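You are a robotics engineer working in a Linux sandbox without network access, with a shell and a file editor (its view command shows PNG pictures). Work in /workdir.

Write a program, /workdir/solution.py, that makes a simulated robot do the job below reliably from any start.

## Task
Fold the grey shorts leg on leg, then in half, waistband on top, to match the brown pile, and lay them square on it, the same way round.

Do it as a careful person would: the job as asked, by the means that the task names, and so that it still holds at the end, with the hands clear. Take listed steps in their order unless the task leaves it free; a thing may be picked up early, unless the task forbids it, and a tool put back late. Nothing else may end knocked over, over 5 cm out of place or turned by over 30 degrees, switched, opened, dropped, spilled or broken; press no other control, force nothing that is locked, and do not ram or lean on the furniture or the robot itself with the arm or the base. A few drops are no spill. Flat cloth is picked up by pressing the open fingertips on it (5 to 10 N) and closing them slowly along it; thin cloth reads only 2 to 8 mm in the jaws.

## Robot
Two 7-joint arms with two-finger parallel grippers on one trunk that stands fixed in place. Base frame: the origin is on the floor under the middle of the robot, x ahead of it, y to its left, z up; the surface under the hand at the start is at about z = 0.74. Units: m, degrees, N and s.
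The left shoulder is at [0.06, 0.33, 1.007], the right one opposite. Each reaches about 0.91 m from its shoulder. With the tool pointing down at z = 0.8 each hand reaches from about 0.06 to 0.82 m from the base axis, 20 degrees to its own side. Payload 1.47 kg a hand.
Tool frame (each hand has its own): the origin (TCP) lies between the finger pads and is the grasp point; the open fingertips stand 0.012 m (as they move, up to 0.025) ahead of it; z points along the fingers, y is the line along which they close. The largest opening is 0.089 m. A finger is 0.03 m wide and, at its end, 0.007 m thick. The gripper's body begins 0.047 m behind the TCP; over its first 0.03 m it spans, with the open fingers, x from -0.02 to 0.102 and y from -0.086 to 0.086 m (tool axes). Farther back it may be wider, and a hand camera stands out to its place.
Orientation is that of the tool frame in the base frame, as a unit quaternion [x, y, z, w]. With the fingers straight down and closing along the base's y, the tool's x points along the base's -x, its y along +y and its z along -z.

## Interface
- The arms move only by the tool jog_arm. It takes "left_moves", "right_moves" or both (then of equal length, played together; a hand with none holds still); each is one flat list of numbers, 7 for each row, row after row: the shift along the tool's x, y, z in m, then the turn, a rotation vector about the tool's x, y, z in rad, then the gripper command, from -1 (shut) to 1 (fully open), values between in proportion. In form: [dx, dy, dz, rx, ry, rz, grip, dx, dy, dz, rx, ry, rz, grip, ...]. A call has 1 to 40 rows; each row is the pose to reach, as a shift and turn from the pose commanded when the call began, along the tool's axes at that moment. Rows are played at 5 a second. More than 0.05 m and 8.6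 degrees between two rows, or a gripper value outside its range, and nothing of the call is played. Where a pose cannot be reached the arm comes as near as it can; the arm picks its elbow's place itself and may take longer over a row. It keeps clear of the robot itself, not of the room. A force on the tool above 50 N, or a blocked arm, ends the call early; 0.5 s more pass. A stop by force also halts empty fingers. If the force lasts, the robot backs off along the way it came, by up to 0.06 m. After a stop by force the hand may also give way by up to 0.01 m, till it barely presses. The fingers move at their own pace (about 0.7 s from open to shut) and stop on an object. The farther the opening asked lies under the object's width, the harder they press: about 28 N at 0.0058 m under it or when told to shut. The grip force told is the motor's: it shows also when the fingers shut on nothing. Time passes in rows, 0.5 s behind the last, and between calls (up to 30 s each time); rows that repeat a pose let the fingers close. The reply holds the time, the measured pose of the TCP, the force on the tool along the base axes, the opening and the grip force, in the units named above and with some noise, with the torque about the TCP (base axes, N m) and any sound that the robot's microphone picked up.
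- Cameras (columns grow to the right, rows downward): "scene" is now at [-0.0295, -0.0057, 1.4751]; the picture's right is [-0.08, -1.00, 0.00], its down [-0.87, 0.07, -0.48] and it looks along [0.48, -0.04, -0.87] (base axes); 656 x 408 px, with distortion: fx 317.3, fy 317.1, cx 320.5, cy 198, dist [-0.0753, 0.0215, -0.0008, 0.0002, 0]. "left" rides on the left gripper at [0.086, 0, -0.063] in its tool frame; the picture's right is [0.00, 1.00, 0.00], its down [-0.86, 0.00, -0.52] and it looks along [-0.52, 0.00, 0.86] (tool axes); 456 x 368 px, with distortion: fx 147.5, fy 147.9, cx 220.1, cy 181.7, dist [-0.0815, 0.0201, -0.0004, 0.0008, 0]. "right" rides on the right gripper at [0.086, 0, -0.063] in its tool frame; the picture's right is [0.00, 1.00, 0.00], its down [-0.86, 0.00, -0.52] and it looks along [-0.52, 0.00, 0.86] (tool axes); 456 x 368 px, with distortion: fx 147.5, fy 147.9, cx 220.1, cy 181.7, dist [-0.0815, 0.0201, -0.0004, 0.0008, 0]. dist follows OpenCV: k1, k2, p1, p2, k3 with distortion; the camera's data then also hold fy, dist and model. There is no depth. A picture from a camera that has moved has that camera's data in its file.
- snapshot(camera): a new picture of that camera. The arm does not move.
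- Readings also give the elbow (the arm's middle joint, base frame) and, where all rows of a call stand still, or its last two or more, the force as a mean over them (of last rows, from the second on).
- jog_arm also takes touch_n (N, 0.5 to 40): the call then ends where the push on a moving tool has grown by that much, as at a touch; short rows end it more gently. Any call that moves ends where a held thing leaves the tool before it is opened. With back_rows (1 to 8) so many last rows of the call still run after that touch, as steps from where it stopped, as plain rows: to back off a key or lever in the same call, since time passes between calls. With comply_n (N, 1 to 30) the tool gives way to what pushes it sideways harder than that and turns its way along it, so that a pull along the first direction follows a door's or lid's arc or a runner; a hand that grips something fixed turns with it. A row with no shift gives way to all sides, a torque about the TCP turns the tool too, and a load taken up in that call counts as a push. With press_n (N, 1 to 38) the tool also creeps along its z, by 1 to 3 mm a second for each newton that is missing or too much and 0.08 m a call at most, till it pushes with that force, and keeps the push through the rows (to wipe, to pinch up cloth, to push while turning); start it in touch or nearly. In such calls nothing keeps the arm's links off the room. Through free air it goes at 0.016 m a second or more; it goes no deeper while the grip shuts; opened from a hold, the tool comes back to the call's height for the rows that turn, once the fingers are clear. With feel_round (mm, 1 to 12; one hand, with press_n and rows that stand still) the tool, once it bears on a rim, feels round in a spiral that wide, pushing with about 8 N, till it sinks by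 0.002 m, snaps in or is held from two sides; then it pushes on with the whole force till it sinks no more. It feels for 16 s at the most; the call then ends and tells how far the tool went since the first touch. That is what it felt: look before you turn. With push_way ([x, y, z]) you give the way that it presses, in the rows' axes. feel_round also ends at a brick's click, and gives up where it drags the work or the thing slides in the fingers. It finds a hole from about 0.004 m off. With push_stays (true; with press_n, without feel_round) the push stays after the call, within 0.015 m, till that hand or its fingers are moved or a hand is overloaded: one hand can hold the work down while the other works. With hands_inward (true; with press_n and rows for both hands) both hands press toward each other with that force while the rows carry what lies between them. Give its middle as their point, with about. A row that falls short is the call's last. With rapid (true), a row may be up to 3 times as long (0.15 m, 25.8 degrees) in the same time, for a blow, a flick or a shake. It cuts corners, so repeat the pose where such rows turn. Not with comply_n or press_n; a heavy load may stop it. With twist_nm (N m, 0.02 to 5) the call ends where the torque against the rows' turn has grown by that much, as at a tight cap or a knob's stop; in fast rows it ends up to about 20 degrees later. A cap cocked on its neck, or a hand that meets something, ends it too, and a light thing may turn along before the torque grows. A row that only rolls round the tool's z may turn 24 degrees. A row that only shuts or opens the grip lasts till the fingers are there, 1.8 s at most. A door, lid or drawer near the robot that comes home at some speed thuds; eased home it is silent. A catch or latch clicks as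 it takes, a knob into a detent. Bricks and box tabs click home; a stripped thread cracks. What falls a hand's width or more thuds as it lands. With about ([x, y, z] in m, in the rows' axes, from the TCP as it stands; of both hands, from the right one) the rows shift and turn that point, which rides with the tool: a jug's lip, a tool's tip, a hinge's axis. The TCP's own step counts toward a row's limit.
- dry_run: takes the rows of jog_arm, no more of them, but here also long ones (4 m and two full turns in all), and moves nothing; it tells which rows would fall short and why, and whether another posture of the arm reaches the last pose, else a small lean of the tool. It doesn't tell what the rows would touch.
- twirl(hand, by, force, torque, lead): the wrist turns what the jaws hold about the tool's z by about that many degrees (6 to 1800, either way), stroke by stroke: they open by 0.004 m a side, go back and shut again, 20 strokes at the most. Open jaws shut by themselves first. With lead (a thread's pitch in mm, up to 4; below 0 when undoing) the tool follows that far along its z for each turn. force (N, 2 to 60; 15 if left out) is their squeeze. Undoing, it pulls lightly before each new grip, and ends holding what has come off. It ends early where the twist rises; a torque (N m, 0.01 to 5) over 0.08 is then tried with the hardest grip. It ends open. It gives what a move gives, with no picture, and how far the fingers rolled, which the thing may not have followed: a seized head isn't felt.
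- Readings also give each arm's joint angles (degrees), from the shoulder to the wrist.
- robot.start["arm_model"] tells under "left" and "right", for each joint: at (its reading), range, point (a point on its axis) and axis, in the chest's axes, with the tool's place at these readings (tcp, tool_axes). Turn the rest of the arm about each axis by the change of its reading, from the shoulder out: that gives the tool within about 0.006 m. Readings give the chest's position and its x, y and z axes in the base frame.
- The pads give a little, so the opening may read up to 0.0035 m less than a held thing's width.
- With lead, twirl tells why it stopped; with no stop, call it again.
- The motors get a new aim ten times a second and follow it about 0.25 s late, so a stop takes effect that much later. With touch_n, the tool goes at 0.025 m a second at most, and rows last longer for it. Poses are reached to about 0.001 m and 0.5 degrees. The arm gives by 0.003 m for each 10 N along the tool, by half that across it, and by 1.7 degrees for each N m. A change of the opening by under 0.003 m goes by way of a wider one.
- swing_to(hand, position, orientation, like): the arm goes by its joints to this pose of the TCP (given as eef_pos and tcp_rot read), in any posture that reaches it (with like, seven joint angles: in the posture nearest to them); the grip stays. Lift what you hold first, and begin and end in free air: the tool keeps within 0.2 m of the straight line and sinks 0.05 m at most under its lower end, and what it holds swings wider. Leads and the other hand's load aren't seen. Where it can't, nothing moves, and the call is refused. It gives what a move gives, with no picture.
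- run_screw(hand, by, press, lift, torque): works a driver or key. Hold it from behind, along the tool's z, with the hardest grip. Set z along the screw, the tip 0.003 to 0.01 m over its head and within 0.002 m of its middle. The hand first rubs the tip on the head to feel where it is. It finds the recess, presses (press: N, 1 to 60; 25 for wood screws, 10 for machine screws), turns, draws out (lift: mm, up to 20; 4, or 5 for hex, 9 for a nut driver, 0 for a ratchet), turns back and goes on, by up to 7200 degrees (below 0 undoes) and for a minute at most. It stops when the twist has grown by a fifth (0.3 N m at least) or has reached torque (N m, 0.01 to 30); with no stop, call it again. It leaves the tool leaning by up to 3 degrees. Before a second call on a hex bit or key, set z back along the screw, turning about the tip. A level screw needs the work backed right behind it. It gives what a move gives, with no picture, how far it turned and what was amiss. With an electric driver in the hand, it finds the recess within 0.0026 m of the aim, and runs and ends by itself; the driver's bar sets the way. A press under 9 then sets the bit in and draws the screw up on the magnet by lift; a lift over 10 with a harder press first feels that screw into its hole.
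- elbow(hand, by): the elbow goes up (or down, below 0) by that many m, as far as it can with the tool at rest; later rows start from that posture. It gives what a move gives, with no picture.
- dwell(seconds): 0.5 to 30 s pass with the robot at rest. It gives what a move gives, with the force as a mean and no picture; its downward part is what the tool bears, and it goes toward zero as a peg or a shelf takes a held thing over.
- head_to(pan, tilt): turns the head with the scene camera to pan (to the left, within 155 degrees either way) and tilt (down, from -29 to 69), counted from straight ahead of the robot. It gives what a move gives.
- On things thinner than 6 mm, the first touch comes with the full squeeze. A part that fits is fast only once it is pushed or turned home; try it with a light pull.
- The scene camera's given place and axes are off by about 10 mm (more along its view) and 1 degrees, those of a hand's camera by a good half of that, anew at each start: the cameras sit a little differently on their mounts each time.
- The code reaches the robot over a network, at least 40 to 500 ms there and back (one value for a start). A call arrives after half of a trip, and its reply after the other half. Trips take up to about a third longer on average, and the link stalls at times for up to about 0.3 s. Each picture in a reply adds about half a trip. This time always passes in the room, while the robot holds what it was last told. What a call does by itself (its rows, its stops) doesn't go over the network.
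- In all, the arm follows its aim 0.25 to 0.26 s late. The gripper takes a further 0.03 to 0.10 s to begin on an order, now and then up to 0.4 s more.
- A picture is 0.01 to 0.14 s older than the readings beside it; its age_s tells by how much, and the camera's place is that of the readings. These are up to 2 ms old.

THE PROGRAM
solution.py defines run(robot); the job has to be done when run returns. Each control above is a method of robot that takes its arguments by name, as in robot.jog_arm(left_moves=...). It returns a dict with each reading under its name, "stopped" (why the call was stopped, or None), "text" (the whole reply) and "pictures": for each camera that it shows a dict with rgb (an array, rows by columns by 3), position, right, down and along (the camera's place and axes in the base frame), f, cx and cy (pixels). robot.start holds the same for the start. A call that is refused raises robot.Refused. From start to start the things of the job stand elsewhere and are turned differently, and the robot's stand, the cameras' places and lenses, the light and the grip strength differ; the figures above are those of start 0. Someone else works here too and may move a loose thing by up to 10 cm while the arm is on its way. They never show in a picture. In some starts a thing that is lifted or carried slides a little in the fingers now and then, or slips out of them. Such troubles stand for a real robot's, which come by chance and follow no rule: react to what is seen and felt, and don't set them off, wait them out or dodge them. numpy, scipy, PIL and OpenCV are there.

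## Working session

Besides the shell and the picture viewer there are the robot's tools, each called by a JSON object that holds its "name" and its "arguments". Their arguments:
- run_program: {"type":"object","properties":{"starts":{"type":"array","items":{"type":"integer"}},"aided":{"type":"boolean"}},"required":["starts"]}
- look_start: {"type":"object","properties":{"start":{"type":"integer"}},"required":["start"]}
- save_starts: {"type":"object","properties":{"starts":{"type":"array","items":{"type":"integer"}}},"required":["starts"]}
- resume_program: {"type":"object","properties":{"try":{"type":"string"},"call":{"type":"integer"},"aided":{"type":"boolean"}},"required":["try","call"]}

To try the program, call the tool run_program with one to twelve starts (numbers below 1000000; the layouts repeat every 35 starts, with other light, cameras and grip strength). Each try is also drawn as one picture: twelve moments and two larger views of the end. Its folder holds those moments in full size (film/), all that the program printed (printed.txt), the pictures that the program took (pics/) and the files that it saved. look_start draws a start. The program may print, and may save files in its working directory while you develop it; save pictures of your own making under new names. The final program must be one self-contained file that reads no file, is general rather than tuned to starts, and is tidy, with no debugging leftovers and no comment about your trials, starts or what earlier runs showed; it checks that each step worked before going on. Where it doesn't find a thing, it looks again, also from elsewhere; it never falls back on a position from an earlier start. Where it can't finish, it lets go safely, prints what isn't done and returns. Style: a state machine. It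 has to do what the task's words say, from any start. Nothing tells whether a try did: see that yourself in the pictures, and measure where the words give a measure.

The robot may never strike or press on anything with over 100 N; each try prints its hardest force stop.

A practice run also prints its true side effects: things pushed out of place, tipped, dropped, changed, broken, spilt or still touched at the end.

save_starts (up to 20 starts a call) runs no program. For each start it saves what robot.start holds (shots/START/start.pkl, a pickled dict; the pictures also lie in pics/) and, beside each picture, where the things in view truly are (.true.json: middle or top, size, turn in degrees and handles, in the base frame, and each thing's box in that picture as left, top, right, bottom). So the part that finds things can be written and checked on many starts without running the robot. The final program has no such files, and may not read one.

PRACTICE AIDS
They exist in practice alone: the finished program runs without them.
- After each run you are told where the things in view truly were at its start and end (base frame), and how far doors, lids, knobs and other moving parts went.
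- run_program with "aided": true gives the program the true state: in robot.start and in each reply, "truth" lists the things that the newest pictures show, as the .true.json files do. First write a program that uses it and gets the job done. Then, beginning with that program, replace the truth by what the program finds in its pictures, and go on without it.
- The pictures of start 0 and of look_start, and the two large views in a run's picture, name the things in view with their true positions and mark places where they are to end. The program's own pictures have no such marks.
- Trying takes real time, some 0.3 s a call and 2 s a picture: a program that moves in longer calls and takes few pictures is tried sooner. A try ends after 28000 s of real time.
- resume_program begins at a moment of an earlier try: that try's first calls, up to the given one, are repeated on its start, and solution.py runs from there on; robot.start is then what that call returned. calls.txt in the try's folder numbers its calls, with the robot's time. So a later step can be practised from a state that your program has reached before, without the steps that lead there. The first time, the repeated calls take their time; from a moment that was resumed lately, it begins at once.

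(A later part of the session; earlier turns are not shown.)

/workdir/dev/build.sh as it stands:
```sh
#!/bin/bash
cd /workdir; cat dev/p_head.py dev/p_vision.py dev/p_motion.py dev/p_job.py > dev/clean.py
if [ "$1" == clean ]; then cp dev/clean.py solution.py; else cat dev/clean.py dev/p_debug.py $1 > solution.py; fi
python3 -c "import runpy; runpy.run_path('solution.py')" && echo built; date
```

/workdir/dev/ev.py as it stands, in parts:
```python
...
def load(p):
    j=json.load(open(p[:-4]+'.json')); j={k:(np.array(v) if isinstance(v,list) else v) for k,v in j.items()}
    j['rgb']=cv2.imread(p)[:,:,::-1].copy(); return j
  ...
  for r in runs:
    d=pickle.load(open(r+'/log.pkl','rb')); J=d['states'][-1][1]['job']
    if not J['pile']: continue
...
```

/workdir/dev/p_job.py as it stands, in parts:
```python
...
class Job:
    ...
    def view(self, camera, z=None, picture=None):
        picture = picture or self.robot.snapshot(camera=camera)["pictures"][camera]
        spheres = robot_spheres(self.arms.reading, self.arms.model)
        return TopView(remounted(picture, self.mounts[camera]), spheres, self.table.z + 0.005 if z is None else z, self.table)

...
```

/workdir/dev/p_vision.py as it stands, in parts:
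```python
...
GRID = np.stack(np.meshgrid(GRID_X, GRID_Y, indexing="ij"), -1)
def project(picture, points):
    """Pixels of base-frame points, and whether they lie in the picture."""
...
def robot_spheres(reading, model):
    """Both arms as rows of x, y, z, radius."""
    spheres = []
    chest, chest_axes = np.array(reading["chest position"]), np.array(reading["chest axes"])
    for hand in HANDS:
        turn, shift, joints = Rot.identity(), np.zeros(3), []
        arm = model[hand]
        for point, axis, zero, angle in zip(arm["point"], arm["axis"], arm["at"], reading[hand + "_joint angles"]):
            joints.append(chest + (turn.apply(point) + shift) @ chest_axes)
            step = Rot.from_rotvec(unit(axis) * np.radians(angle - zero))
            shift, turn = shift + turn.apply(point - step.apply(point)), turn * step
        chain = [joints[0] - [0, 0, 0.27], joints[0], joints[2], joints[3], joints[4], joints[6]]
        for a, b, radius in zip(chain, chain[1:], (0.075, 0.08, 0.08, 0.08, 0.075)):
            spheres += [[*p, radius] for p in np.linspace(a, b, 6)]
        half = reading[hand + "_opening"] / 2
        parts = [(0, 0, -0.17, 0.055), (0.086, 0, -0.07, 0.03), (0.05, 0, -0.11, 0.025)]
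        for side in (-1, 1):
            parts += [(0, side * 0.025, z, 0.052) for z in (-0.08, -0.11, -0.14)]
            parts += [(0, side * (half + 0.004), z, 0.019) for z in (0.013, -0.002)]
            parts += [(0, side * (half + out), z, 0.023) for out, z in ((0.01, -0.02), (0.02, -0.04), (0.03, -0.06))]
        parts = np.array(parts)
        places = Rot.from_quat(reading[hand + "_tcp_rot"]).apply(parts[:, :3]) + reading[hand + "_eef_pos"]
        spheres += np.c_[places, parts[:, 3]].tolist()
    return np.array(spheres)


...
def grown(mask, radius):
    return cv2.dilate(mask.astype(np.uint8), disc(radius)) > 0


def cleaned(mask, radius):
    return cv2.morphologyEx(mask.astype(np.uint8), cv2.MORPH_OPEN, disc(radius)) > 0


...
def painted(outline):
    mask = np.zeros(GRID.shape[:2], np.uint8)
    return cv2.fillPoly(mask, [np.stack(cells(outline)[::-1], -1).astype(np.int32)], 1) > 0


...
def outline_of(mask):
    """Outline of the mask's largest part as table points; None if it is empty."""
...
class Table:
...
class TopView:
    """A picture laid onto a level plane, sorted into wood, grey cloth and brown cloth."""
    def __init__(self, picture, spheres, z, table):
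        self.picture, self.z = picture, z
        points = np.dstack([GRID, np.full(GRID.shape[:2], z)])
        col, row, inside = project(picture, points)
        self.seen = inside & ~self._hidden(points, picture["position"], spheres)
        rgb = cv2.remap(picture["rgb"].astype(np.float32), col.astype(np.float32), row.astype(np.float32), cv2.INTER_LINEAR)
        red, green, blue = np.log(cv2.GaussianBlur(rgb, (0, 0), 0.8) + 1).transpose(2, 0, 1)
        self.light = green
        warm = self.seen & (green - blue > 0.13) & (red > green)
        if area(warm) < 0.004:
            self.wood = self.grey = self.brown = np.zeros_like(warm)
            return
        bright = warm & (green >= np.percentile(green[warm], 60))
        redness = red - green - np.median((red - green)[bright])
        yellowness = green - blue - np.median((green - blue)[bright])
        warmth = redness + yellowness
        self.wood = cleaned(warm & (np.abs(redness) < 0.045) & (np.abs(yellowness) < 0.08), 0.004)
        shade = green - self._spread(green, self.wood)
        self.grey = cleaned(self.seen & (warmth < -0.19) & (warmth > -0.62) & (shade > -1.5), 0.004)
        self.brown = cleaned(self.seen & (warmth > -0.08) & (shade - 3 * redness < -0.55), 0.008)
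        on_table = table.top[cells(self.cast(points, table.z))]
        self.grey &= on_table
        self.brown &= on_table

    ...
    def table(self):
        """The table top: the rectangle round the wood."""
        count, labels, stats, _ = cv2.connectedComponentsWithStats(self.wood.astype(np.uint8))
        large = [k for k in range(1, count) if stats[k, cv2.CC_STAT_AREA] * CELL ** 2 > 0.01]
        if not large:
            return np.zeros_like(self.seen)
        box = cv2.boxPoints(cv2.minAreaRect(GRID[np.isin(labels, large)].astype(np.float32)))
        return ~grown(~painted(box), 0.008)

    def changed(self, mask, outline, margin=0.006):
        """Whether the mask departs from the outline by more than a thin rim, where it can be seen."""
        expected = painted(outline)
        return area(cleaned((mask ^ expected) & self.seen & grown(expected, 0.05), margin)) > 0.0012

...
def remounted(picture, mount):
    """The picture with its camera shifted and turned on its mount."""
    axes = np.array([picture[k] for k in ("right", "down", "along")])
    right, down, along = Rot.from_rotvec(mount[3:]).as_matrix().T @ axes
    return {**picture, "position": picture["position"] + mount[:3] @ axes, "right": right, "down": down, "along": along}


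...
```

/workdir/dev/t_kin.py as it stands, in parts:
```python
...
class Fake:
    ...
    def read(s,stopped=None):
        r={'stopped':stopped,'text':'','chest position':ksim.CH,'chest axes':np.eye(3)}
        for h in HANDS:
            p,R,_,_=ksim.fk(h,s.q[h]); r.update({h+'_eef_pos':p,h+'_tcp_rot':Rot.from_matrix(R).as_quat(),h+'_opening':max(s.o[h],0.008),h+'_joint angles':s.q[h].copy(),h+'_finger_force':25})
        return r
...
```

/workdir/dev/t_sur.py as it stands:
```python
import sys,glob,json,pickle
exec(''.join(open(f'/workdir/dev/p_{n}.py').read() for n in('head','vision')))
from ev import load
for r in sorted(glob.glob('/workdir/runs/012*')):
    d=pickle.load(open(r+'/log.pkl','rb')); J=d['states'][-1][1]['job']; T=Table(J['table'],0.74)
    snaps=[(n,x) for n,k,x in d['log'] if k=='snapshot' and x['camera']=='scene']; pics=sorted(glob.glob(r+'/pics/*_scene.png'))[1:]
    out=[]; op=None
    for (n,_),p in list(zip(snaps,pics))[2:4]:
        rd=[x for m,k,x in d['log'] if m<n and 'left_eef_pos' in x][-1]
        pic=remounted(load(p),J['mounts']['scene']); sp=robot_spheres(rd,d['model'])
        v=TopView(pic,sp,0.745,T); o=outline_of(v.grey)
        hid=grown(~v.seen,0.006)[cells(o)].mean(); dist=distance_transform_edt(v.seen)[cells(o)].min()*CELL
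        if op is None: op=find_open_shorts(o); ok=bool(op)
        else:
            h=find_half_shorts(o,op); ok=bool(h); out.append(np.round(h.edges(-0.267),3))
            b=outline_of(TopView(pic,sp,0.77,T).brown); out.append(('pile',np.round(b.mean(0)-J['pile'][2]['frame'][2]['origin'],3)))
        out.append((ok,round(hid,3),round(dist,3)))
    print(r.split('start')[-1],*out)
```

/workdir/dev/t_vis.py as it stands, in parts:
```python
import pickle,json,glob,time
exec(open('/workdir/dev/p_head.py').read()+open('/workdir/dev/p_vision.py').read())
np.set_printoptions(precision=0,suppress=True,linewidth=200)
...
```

View /workdir/out/s.png

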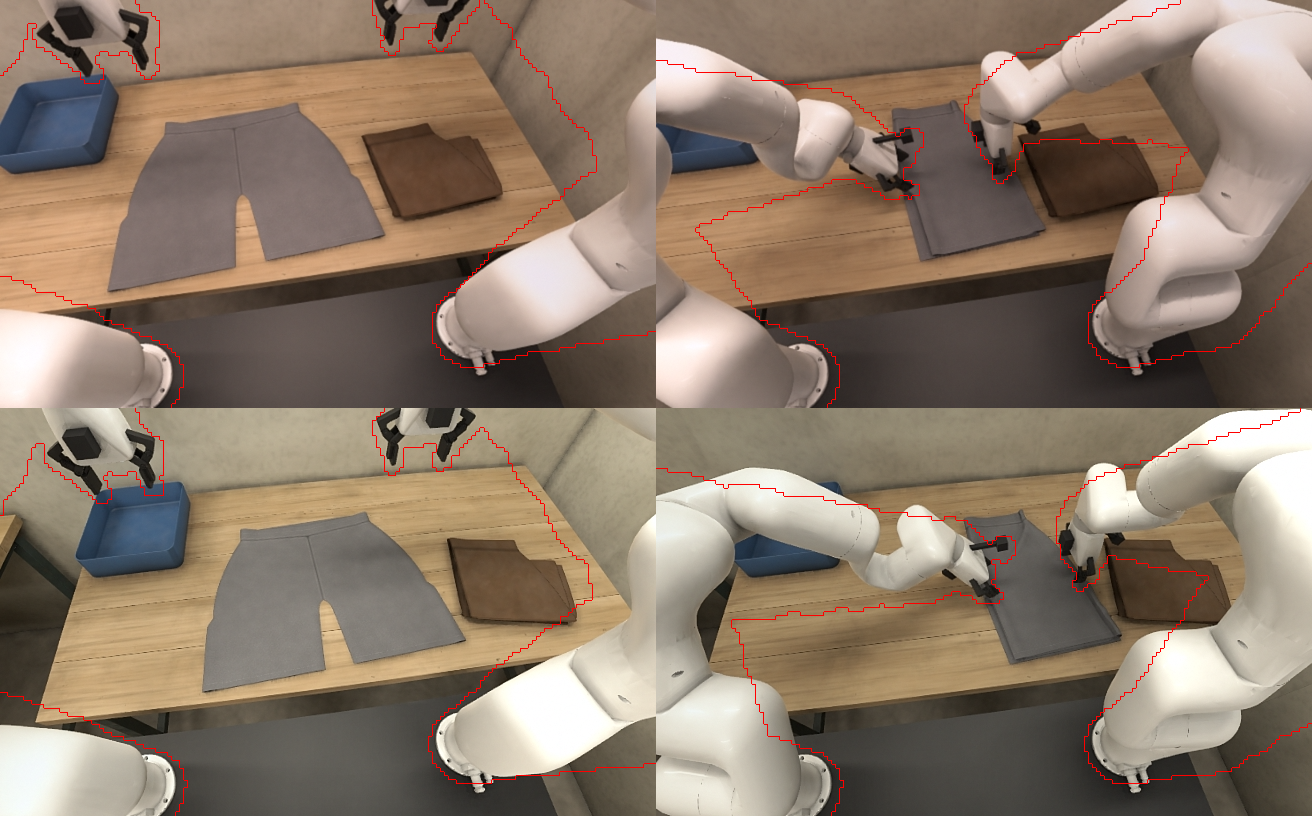

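```bash
cd /workdir/dev; sed -i 's/(0.075, 0.08, 0.08, 0.08, 0.075)/(0.075, 0.08, 0.08, 0.09, 0.075)/' p_vision.py
python3 - <<'EOF'
p='/workdir/dev/p_vision.py'; s=open(p).read()
s=s.replace('''        self.light = green
        warm = self.seen & (green - blue > 0.13) & (red > green)
''','''        warm = inside & (green - blue > 0.13) & (red > green)
''')
old=s[s.index('        count, labels, stats, _ = cv2.connectedComponentsWithStats(self.wood'):s.index('    def changed(')]
new='''        outline = outline_of(cleaned(self.wood | self.brown, 0.008))
        if outline is None:
            return np.zeros_like(self.seen)
        return ~grown(~painted(cv2.boxPoints(cv2.minAreaRect(outline.astype(np.float32)))), 0.008)

'''
s=s.replace(old,new)
open('/tmp/pv.py','w').write(s)
EOF
cat > t_x.py <<'EOF'
import sys,glob,json,pickle
exec(open('/workdir/dev/p_head.py').read()+open('/tmp/pv.py').read())
from ev import load
ims=[]
for r in sorted(glob.glob('/workdir/runs/012*')):
    d=pickle.load(open(r+'/log.pkl','rb')); J=d['states'][-1][1]['job']; T=Table(np.ones(GRID.shape[:2],bool),0.74)
    snaps=[(n,x) for n,k,x in d['log'] if k=='snapshot' and x['camera']=='scene']; pics=sorted(glob.glob(r+'/pics/*_scene.png'))[1:]
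    (n,_),p=list(zip(snaps,pics))[1]
    rd=[x for m,k,x in d['log'] if m<n and 'left_eef_pos' in x][-1]
    pic=remounted(load(p),J['mounts']['scene']); sp=robot_spheres(rd,d['model'])
    v=TopView(pic,sp,0.74,T); c,w,_=project(pic,np.dstack([GRID,np.full(GRID.shape[:2],0.74)])); top=v.table()
    im=cv2.remap(pic['rgb'],c.astype(np.float32),w.astype(np.float32),cv2.INTER_LINEAR)[:,:,::-1].copy()
    im[v.wood]=im[v.wood]//2+np.array([0,100,0],np.uint8);im[v.brown]=im[v.brown]//2+np.array([0,0,100],np.uint8);im[v.grey]=im[v.grey]//2+np.array([120,0,0],np.uint8); im[top&grown(~top,0.004)]=(0,255,255)
    im=cv2.resize(im[::-1,::-1],None,fx=0.5,fy=0.5,interpolation=cv2.INTER_AREA); cv2.putText(im,r.split('start')[-1],(4,14),0,0.5,(0,0,255),1); ims.append(im)
cv2.imwrite('/workdir/out/s.png',np.vstack([np.hstack(ims[i:i+3]) for i in range(0,12,3)]))
EOF
python3 t_x.py
```

```text
(no output)
```

View /workdir/out/s.png

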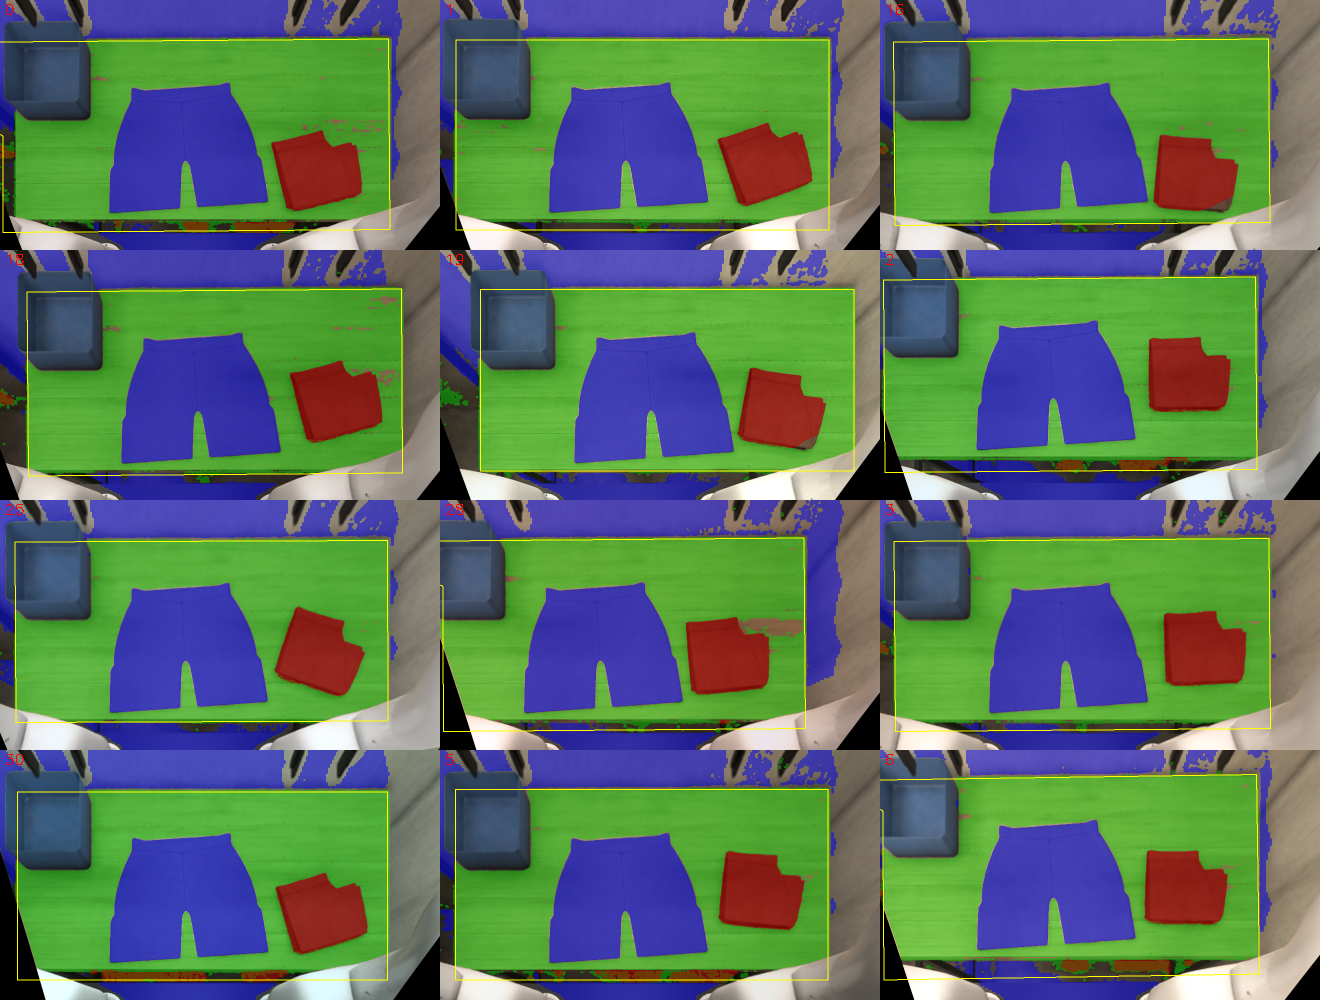

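```bash
cd /workdir/dev; python3 - <<'EOF'
p='/workdir/dev/p_vision.py'; s=open(p).read()
s=s.replace('''        warm = self.seen & (green - blue > 0.13) & (red > green)
''','''        warm = inside & (green - blue > 0.13) & (red > green)
''')
old=s[s.index('        """The table top: the rectangle round the wood."""'):s.index('        large = [k for k')]
new='''        """The table top: the rectangle round the well-lit wood."""
        lit = self.wood & (self.light > np.median(self.light[self.wood]) - 0.5) if self.wood.any() else self.wood
        count, labels, stats, _ = cv2.connectedComponentsWithStats(cleaned(lit, 0.008).astype(np.uint8))
'''
s=s.replace(old,new)
open(p,'w').write(s); open('/tmp/pv.py','w').write(s)
EOF
sed -i 's/    im=cv2.resize/    b=GRID[top]; print(r[-2:],b.min(0).round(3),b.max(0).round(3),round(cv2.minAreaRect(b.astype(np.float32))[2],1))\n    im=cv2.resize/' t_x.py; python3 t_x.py; python3 t_sur.py | cut -c1-150; cd ..; dev/build.sh
```

```text
t0 [ 0.228 -0.796] [0.94  0.688] 90.0
t1 [ 0.222 -0.794] [0.94  0.692] 90.0
16 [ 0.218 -0.798] [0.942 0.69 ] 0.2
18 [ 0.218 -0.85 ] [0.942 0.644] 0.2
19 [ 0.218 -0.9  ] [0.942 0.594] 0.2
t2 [ 0.27  -0.748] [0.986 0.738] 0.3
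25 [ 0.22  -0.794] [0.938 0.69 ] 0.2
28 [ 0.224 -0.7  ] [0.942 0.758] 90.0
t3 [ 0.22  -0.798] [0.944 0.69 ] 90.0
30 [ 0.226 -0.792] [0.932 0.686] 90.0
t5 [ 0.228 -0.794] [0.942 0.69 ] 90.0
t6 [ 0.268 -0.748] [0.994 0.736] 90.0
0 (True, np.float64(0.0), np.float64(0.099)) [ 0.002 -0.27 ] ('pile', array([-0.016,  0.021])) (True, np.float64(0.0), np.float64(0.139))
1 (True, np.float64(0.0), np.float64(0.099)) [ 0.    -0.273] ('pile', array([-0.02 ,  0.024])) (True, np.float64(0.0), np.float64(0.135))
16 (True, np.float64(0.0), np.float64(0.098)) [ 0.003 -0.273] ('pile', array([-0.005,  0.027])) (True, np.float64(0.0), np.float64(0.139))
18 (True, np.float64(0.0), np.float64(0.102)) [ 0.003 -0.275] ('pile', array([-0.018,  0.023])) (True, np.float64(0.0), np.float64(0.103))
19 (True, np.float64(0.0), np.float64(0.081)) [-0.001 -0.275] ('pile', array([-0.007,  0.028])) (True, np.float64(0.0), np.float64(0.083))
2 (True, np.float64(0.0), np.float64(0.121)) [ 0.002 -0.27 ] ('pile', array([-0.019,  0.024])) (True, np.float64(0.0), np.float64(0.205))
25 (True, np.float64(0.0), np.float64(0.096)) [ 0.003 -0.273] ('pile', array([-0.009,  0.027])) (True, np.float64(0.0), np.float64(0.137))
28 (True, np.float64(0.0), np.float64(0.044)) [-0.002 -0.282] ('pile', array([-0.016,  0.021])) (True, np.float64(0.0), np.float64(0.186))
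3 (True, np.float64(0.0), np.float64(0.098)) [ 0.004 -0.268] ('pile', array([-0.015,  0.024])) (True, np.float64(0.0), np.float64(0.14))
30 (True, np.float64(0.0), np.float64(0.098)) [-0.003 -0.286] ('pile', array([-0.019,  0.024])) (True, np.float64(0.0), np.float64(0.134))
5 (True, np.float64(0.0), np.float64(0.098)) [ 0.003 -0.273] ('pile', array([-0.014,  0.025])) (True, np.float64(0.0), np.float64(0.14))
6 (True, np.float64(0.0), np.float64(0.12)) [-0.001 -0.275] ('pile', array([-0.013,  0.024])) (True, np.float64(0.0), np.float64(0.205))
built
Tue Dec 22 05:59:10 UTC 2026
```

{"name": "run_program", "arguments": {"starts": [54,60,40,62,63,42,43,44,45,46,47,48]}}

```text
start 54: the program ran to its end; ended at 169 s after 76 calls; force stops 0; side effects: none; picture: runs/013_start54/film.png
truly, at the start (base frame, m): grey work shorts middle [0.503, -0.08, 0.743], its own corners (two of the hem, then the upper outer ends) [[0.244, 0.22, 0.746], [0.288, -0.413, 0.746], [0.758, -0.261, 0.747], [0.73, 0.131, 0.751]], the middle of its top edge [0.744, -0.063, 0.742], 100% lying open
truly, at the end (base frame, m): grey work shorts middle [0.404, -0.565, 0.782], its own corners (two of the hem, then the upper outer ends) [[0.456, -0.73, 0.774], [0.489, -0.734, 0.783], [0.547, -0.606, 0.774], [0.554, -0.618, 0.79]], the middle of its top edge [0.553, -0.434, 0.763], 30% lying open; blue wash basket middle [0.76, 0.43, 0.78], turned -90.0 degrees
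  back, aside 0.07 0.023999999999999994
  back, aside 0.07 0.023999999999999994
  relocated [-0.001 -0.004] 0.0 0.0006479999865405262
  back, aside 0.07 0.023999999999999994
  0.275 x 0.306 m on a pile of 0.272 x 0.303 m, -28 mm along, 12 mm across, turned by 7 degrees
Not done: lay them square on the pile

start 60: the program ran to its end; ended at 180 s after 76 calls; force stops 0; side effects: none; picture: runs/013_start60/film.png
truly, at the start (base frame, m): grey work shorts middle [0.503, 0.02, 0.743], its own corners (two of the hem, then the upper outer ends) [[0.244, 0.32, 0.746], [0.288, -0.313, 0.746], [0.758, -0.161, 0.747], [0.73, 0.231, 0.751]], the middle of its top edge [0.744, 0.037, 0.742], 100% lying open
truly, at the end (base frame, m): grey work shorts middle [0.445, -0.495, 0.783], its own corners (two of the hem, then the upper outer ends) [[0.452, -0.652, 0.773], [0.481, -0.677, 0.784], [0.571, -0.574, 0.774], [0.573, -0.587, 0.792]], the middle of its top edge [0.622, -0.412, 0.793], 30% lying open; folded brown shorts middle [0.472, -0.528, 0.764], turned -107.0 degrees; folded brown shorts middle [0.479, -0.524, 0.748], turned -110.0 degrees
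  back, aside 0.046 0
  back, aside 0.046 0
  relocated [-0.    -0.006] 0.0 0.0009040000149980187
  back, aside 0.046 0
  0.274 x 0.301 m on a pile of 0.273 x 0.301 m, -20 mm along, 3 mm across, turned by 4 degrees
Done.

start 40: the program ran to its end; ended at 166 s after 76 calls; force stops 0; side effects: none; picture: runs/013_start40/film.png
truly, at the start (base frame, m): grey work shorts middle [0.503, 0.02, 0.743], its own corners (two of the hem, then the upper outer ends) [[0.244, 0.32, 0.746], [0.288, -0.313, 0.746], [0.758, -0.161, 0.747], [0.73, 0.231, 0.751]], the middle of its top edge [0.744, 0.037, 0.742], 100% lying open; folded brown shorts middle [0.522, -0.528, 0.764], turned -95.0 degrees
truly, at the end (base frame, m): grey work shorts middle [0.494, -0.497, 0.782], its own corners (two of the hem, then the upper outer ends) [[0.531, -0.669, 0.774], [0.557, -0.683, 0.774], [0.636, -0.561, 0.774], [0.644, -0.541, 0.796]], the middle of its top edge [0.649, -0.368, 0.775], 31% lying open; folded brown shorts middle [0.522, -0.528, 0.764], turned -95.0 degrees; folded brown shorts middle [0.528, -0.522, 0.748], turned -97.0 degrees
  back, aside 0.034 0
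  back, aside 0.034 0
  relocated [ 0.    -0.001] 0.0 0.0002680000034160912
  back, aside 0.034 0
  0.279 x 0.320 m on a pile of 0.273 x 0.303 m, -14 mm along, 4 mm across, turned by 2 degrees
Done.

start 62: the program ran to its end; ended at 176 s after 76 calls; force stops 0; side effects: none; picture: runs/013_start62/film.png
truly, at the start (base frame, m): grey work shorts middle [0.503, 0.02, 0.743], its own corners (two of the hem, then the upper outer ends) [[0.244, 0.32, 0.746], [0.288, -0.313, 0.746], [0.758, -0.161, 0.747], [0.73, 0.231, 0.751]], the middle of its top edge [0.744, 0.037, 0.742], 100% lying open; folded brown shorts middle [0.473, -0.527, 0.764], turned -107.0 degrees; folded brown shorts middle [0.48, -0.522, 0.748], turned -109.0 degrees
truly, at the end (base frame, m): grey work shorts middle [0.449, -0.496, 0.782], its own corners (two of the hem, then the upper outer ends) [[0.463, -0.667, 0.773], [0.48, -0.678, 0.774], [0.575, -0.583, 0.774], [0.586, -0.581, 0.798]], the middle of its top edge [0.627, -0.402, 0.782], 31% lying open; folded brown shorts middle [0.473, -0.526, 0.764], turned -107.0 degrees; folded brown shorts middle [0.48, -0.522, 0.748], turned -109.0 degrees
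  back, aside 0.038 0
  back, aside 0.038 0
  relocated [-0.001 -0.004] 0.0 0.0005719999899156392
  back, aside 0.038 0
  0.278 x 0.308 m on a pile of 0.272 x 0.302 m, -14 mm along, 3 mm across, turned by 1 degrees
Done.

start 63: the program ran to its end; ended at 169 s after 76 calls; force stops 0; side effects: none; picture: runs/013_start63/film.png
truly, at the start (base frame, m): grey work shorts middle [0.503, 0.12, 0.743], its own corners (two of the hem, then the upper outer ends) [[0.243, 0.42, 0.746], [0.288, -0.213, 0.746], [0.758, -0.061, 0.747], [0.73, 0.331, 0.751]], the middle of its top edge [0.744, 0.137, 0.742], 100% lying open; folded brown shorts middle [0.467, -0.395, 0.764], turned -84.0 degrees; folded brown shorts middle [0.472, -0.388, 0.748], turned -86.0 degrees
truly, at the end (base frame, m): grey work shorts middle [0.438, -0.382, 0.785], its own corners (two of the hem, then the upper outer ends) [[0.472, -0.533, 0.773], [0.53, -0.538, 0.774], [0.584, -0.422, 0.774], [0.592, -0.419, 0.795]], the middle of its top edge [0.577, -0.237, 0.787], 30% lying open; folded brown shorts middle [0.467, -0.395, 0.764], turned -84.0 degrees; folded brown shorts middle [0.472, -0.388, 0.748], turned -86.0 degrees
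  back, aside 0.0 0
  back, aside 0.0 0
  relocated [-0.    -0.006] 0.0 0.0009879999561235309
  back, aside 0.0 0
  0.278 x 0.305 m on a pile of 0.272 x 0.301 m, -12 mm along, -2 mm across, turned by -1 degrees
Done.

start 42: the program ran to its end; ended at 184 s after 76 calls; force stops 0; side effects: none; picture: runs/013_start42/film.png
truly, at the start (base frame, m): grey work shorts middle [0.503, 0.02, 0.743], its own corners (two of the hem, then the upper outer ends) [[0.244, 0.32, 0.746], [0.288, -0.313, 0.746], [0.758, -0.161, 0.747], [0.73, 0.231, 0.751]], the middle of its top edge [0.744, 0.037, 0.742], 100% lying open; folded brown shorts middle [0.43, -0.524, 0.764], turned -102.0 degrees; folded brown shorts middle [0.437, -0.519, 0.748], turned -105.0 degrees
truly, at the end (base frame, m): grey work shorts middle [0.416, -0.496, 0.782], its own corners (two of the hem, then the upper outer ends) [[0.434, -0.661, 0.773], [0.467, -0.675, 0.775], [0.551, -0.568, 0.774], [0.552, -0.577, 0.792]], the middle of its top edge [0.589, -0.397, 0.792], 31% lying open; folded brown shorts middle [0.43, -0.524, 0.764], turned -102.0 degrees; folded brown shorts middle [0.437, -0.519, 0.748], turned -105.0 degrees
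  back, aside 0.0 0
  back, aside 0.0 0
  relocated [-0.001 -0.006] 0.0 0.0004879999905824661
  back, aside 0.0 0
  0.280 x 0.303 m on a pile of 0.273 x 0.303 m, -6 mm along, 4 mm across, turned by 3 degrees
Done.

start 43: the program ran to its end; ended at 181 s after 76 calls; force stops 0; side effects: none; picture: runs/013_start43/film.png
truly, at the start (base frame, m): grey work shorts middle [0.503, 0.02, 0.743], its own corners (two of the hem, then the upper outer ends) [[0.244, 0.32, 0.746], [0.288, -0.313, 0.746], [0.758, -0.161, 0.747], [0.73, 0.231, 0.751]], the middle of its top edge [0.744, 0.037, 0.742], 100% lying open; blue wash basket middle [0.76, 0.53, 0.78], turned -90.0 degrees; folded brown shorts middle [0.506, -0.485, 0.764], turned -91.0 degrees; folded brown shorts middle [0.511, -0.479, 0.748], turned -94.0 degrees
truly, at the end (base frame, m): grey work shorts middle [0.49, -0.462, 0.782], its own corners (two of the hem, then the upper outer ends) [[0.546, -0.625, 0.773], [0.576, -0.632, 0.777], [0.636, -0.516, 0.775], [0.633, -0.521, 0.793]], the middle of its top edge [0.644, -0.336, 0.793], 31% lying open; folded brown shorts middle [0.506, -0.485, 0.764], turned -91.0 degrees; folded brown shorts middle [0.511, -0.479, 0.748], turned -94.0 degrees
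  back, aside 0.0 0
  back, aside 0.0 0
  relocated [ 0.    -0.007] 0.0 0.0007159999804571271
  back, aside 0.0 0
  0.279 x 0.302 m on a pile of 0.274 x 0.303 m, -4 mm along, 1 mm across, turned by 1 degrees
Done.

start 44: the program ran to its end; ended at 162 s after 74 calls; force stops 0; side effects: none; picture: runs/013_start44/film.png
truly, at the start (base frame, m): grey work shorts middle [0.503, 0.07, 0.743], its own corners (two of the hem, then the upper outer ends) [[0.244, 0.37, 0.746], [0.288, -0.263, 0.746], [0.758, -0.111, 0.747], [0.73, 0.281, 0.751]], the middle of its top edge [0.744, 0.087, 0.742], 100% lying open; blue wash basket middle [0.76, 0.58, 0.78], turned -90.0 degrees
truly, at the end (base frame, m): grey work shorts middle [0.383, -0.471, 0.783], its own corners (two of the hem, then the upper outer ends) [[0.477, -0.615, 0.773], [0.506, -0.623, 0.78], [0.534, -0.494, 0.775], [0.541, -0.475, 0.798]], the middle of its top edge [0.496, -0.305, 0.787], 31% lying open; folded brown shorts middle [0.416, -0.488, 0.764], turned -76.0 degrees; folded brown shorts middle [0.42, -0.481, 0.748], turned -78.0 degrees
  back, aside 0.0 0
  back, aside 0.0 0
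  relocated [-0.001 -0.004] 0.0 0.0008640000014565885
  back, aside 0.0 0
  0.281 x 0.319 m on a pile of 0.274 x 0.305 m, -12 mm along, 2 mm across, turned by 1 degrees
Done.

start 45: the program ran to its end; ended at 153 s after 74 calls; force stops 0; side effects: none; picture: runs/013_start45/film.png
truly, at the start (base frame, m): grey work shorts middle [0.503, 0.02, 0.743], its own corners (two of the hem, then the upper outer ends) [[0.244, 0.32, 0.746], [0.288, -0.313, 0.746], [0.758, -0.161, 0.747], [0.73, 0.231, 0.751]], the middle of its top edge [0.744, 0.037, 0.742], 100% lying open; folded brown shorts middle [0.473, -0.492, 0.764], turned -83.0 degrees; folded brown shorts middle [0.477, -0.486, 0.748], turned -86.0 degrees
truly, at the end (base frame, m): grey work shorts middle [0.448, -0.47, 0.783], its own corners (two of the hem, then the upper outer ends) [[0.526, -0.627, 0.773], [0.542, -0.638, 0.783], [0.59, -0.525, 0.776], [0.604, -0.501, 0.795]], the middle of its top edge [0.589, -0.328, 0.782], 30% lying open; folded brown shorts middle [0.473, -0.492, 0.764], turned -83.0 degrees; folded brown shorts middle [0.477, -0.486, 0.748], turned -86.0 degrees
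  back, aside 0.0 0
  back, aside 0.0 0
  relocated [ 0.    -0.004] 0.0 0.0006479999865405262
  back, aside 0.0 0
  0.280 x 0.311 m on a pile of 0.273 x 0.301 m, -5 mm along, -0 mm across, turned by -0 degrees
Done.

start 46: the program ran to its end; ended at 175 s after 76 calls; force stops 0; side effects: none; picture: runs/013_start46/film.png
truly, at the start (base frame, m): grey work shorts middle [0.503, 0.02, 0.743], its own corners (two of the hem, then the upper outer ends) [[0.244, 0.32, 0.746], [0.288, -0.313, 0.746], [0.758, -0.161, 0.747], [0.73, 0.231, 0.751]], the middle of its top edge [0.744, 0.037, 0.742], 100% lying open; folded brown shorts middle [0.454, -0.537, 0.764], turned -78.0 degrees; folded brown shorts middle [0.458, -0.53, 0.748], turned -81.0 degrees
truly, at the end (base frame, m): grey work shorts middle [0.428, -0.519, 0.784], its own corners (two of the hem, then the upper outer ends) [[0.502, -0.67, 0.773], [0.541, -0.682, 0.778], [0.579, -0.549, 0.774], [0.583, -0.54, 0.796]], the middle of its top edge [0.553, -0.362, 0.784], 31% lying open; folded brown shorts middle [0.454, -0.537, 0.764], turned -78.0 degrees; folded brown shorts middle [0.458, -0.53, 0.748], turned -81.0 degrees
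  back, aside 0.0 0
  back, aside 0.0 0
  relocated [ 0.002 -0.004] 0.0 0.0008880000095814466
  back, aside 0.0 0
  0.276 x 0.313 m on a pile of 0.272 x 0.302 m, -8 mm along, -2 mm across, turned by -2 degrees
Done.

start 47: the program ran to its end; ended at 194 s after 76 calls; force stops 0; side effects: none; picture: runs/013_start47/film.png
truly, at the start (base frame, m): grey work shorts middle [0.503, 0.02, 0.743], its own corners (two of the hem, then the upper outer ends) [[0.244, 0.32, 0.746], [0.288, -0.313, 0.746], [0.758, -0.161, 0.747], [0.73, 0.231, 0.751]], the middle of its top edge [0.744, 0.037, 0.742], 100% lying open
truly, at the end (base frame, m): grey work shorts middle [0.44, -0.514, 0.783], its own corners (two of the hem, then the upper outer ends) [[0.52, -0.667, 0.773], [0.562, -0.671, 0.774], [0.593, -0.542, 0.774], [0.608, -0.515, 0.794]], the middle of its top edge [0.559, -0.35, 0.78], 32% lying open; folded brown shorts middle [0.466, -0.531, 0.764], turned -76.0 degrees; folded brown shorts middle [0.47, -0.523, 0.748], turned -79.0 degrees
  back, aside 0.0 0
  back, aside 0.0 0
  relocated [ 0.    -0.006] 0.0 0.0008479999960400164
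  back, aside 0.0 0
  0.288 x 0.316 m on a pile of 0.275 x 0.303 m, -2 mm along, -1 mm across, turned by -1 degrees
Done.

start 48: the program ran to its end; ended at 189 s after 76 calls; force stops 0; side effects: none; picture: runs/013_start48/film.png
truly, at the start (base frame, m): grey work shorts middle [0.503, 0.02, 0.743], its own corners (two of the hem, then the upper outer ends) [[0.244, 0.32, 0.746], [0.288, -0.313, 0.746], [0.758, -0.161, 0.747], [0.73, 0.231, 0.751]], the middle of its top edge [0.744, 0.037, 0.742], 100% lying open; folded brown shorts middle [0.503, -0.488, 0.764], turned -85.0 degrees; folded brown shorts middle [0.508, -0.482, 0.748], turned -87.0 degrees
truly, at the end (base frame, m): grey work shorts middle [0.483, -0.465, 0.782], its own corners (two of the hem, then the upper outer ends) [[0.548, -0.617, 0.773], [0.577, -0.634, 0.779], [0.622, -0.514, 0.774], [0.64, -0.504, 0.795]], the middle of its top edge [0.624, -0.323, 0.79], 31% lying open; folded brown shorts middle [0.503, -0.488, 0.764], turned -85.0 degrees; folded brown shorts middle [0.508, -0.482, 0.748], turned -87.0 degrees
  back, aside 0.0 0
  back, aside 0.0 0
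  relocated [ 0.    -0.003] 0.0 0.0007239999831654131
  back, aside 0.0 0
  0.280 x 0.308 m on a pile of 0.273 x 0.302 m, -3 mm along, 0 mm across, turned by 0 degrees
Done.
```

```bash
cd /workdir; python3 dev/ev.py 013; grep -h -A4 "^take_middle" runs/013_start54/debug.txt | cut -c1-200 | head -3; for r in runs/013*; do echo ${r##*start} $(grep -E "o=[0-9]\.[0-9]/" $r/debug.txt | grep -oE "^   \[[0-9]+\]|o=[0-9]\.[0-9]/[0-9]+" | tr -d ' ' | grep -v "o=0.0" | tr '\n' ' ' | sed -E 's/(\[[0-9]+\] )+(\[[0-9]+\])/\2/g'); done | cut -c1-330
```

```text
take_middle
   [56] swing_to t=120.9 L [0.517 0.269 1.108] o=35.4/0 F=[ 0.  0. -0.] | R [ 0.5   -0.347  0.925] o=88.9/0 F=[-0.  0. -0.] 
   [57] swing_to t=123.3 L [ 0.482 -0.113  0.92 ] o=35.4/0 F=[ 0. -0.  1.] | R [ 0.5   -0.347  0.925] o=88.9/0 F=[-0. -0.  1.] 
40 [16] o=6.7/8 [18] o=2.3/28 [19] o=2.3/28 [26] o=8.3/28 [27] o=7.6/26 o=2.3/28 [50] o=0.1/21 [51] o=0.1/22 [52] o=0.1/22 [53] o=0.1/22 [63] o=9.1/28 [64] o=8.0/26 [65] o=7.5/25 [67] o=7.9/26 [68] o=7.6/24
42 [16] o=6.7/11 [18] o=2.8/28 [19] o=2.8/28 [26] o=8.5/19 [27] o=3.5/5 o=2.8/28 [50] o=0.1/23 [51] o=0.1/23 [52] o=0.1/23 [53] o=0.1/23 [63] o=8.9/24 [64] o=8.3/21 [65] o=8.3/22 [67] o=8.3/21 [68] o=8.3/21
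43 [16] o=6.8/10 [18] o=4.9/27 [19] o=4.4/28 [26] o=8.5/28 [27] o=8.2/27 o=4.4/28 [63] o=8.9/28 [64] o=8.3/28 [65] o=7.8/27 [67] o=7.8/27 [68] o=7.8/27 o=8.8/24
44 [16] o=4.4/28 [17] o=4.1/28 [24] o=8.6/27 [25] o=7.2/24 o=4.1/27 [62] o=9.6/24 [63] o=9.3/24 [65] o=9.3/24 [66] o=9.4/24 o=9.7/24
45 [16] o=2.8/28 [17] o=2.3/28 [24] o=8.7/24 [25] o=7.6/20 o=2.3/28 [29] o=0.1/23 [30] o=0.1/23 [31] o=0.1/23 [32] o=0.1/23 [33] o=0.1/23 [34] o=0.1/23 [35] o=0.1/23 [36] o=0.1/22 [37] o=0.1/22 [38] o=0.1/23 [39] o=0.1/22 [40] o=0.1/23 [41] o=0.1/23 [43] o=0.1/23 [45] o=0.1/23 [48] o=0.1/23 [49] o=0.1/22 [50] o=0.1/23 [51] o=0.1
46 [16] o=4.3/5 [18] o=3.8/28 [19] o=3.1/28 [26] o=8.3/28 [27] o=8.1/28 o=3.1/28 [63] o=9.9/28 [64] o=8.9/25 o=8.1/23 [65] o=8.5/24 o=8.1/23 [67] o=8.8/24 o=8.1/23 [68] o=8.8/24 o=8.1/22
47 [16] o=6.4/9 [18] o=6.2/10 [19] o=5.1/28 [26] o=8.8/28 [27] o=8.1/28 o=5.1/28 [64] o=9.0/26 [65] o=8.6/25 [67] o=8.6/24 [68] o=8.9/25
48 [16] o=6.1/11 [18] o=6.5/8 [19] o=4.3/28 [26] o=8.1/28 [27] o=8.0/27 o=4.3/28 [64] o=8.7/23 [65] o=7.9/20 [67] o=7.9/20 [68] o=8.4/21 o=8.9/21
54 [16] o=8.4/13 [18] o=5.2/4 [19] o=4.8/5 [26] o=9.0/23 [27] o=7.9/22 o=4.8/4 [63] o=9.9/22 [64] o=7.7/16 o=8.8/17 [65] o=7.7/15 o=8.8/18 [67] o=7.7/15 o=8.8/18 [68] o=7.2/15 o=8.1/17
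60 [16] o=2.7/28 [17] o=2.7/28 [24] o=7.8/14 [26] o=6.1/5 [27] o=5.5/4 o=2.7/28 [63] o=8.1/28 [64] o=8.7/21 o=8.1/28 [65] o=7.9/19 o=8.1/27 [67] o=7.9/20 o=8.1/28 [68] o=7.9/18 o=8.1/27
62 [16] o=6.1/12 [18] o=3.6/27 [19] o=3.6/27 [26] o=8.4/28 [27] o=8.0/25 o=3.6/28 [31] o=0.2/20 [32] o=0.2/20 [33] o=0.2/20 [34] o=0.2/20 [35] o=0.2/20 [36] o=0.2/20 [37] o=0.2/20 [38] o=0.2/20 [39] o=0.2/20 [40] o=0.2/20 [41] o=0.2/20 [42] o=0.2/20 [43] o=0.2/20 [45] o=0.2/20 [47] o=0.2/20 [50] o=0.1/22 [51] o=0.1/22 [52] o=0.1
63 [16] o=3.9/9 [18] o=4.4/7 [19] o=4.4/6 [26] o=8.7/28 [27] o=7.1/25 o=4.4/6 [64] o=9.2/24 [65] o=9.2/24 [67] o=9.2/24 [68] o=9.2/24
```

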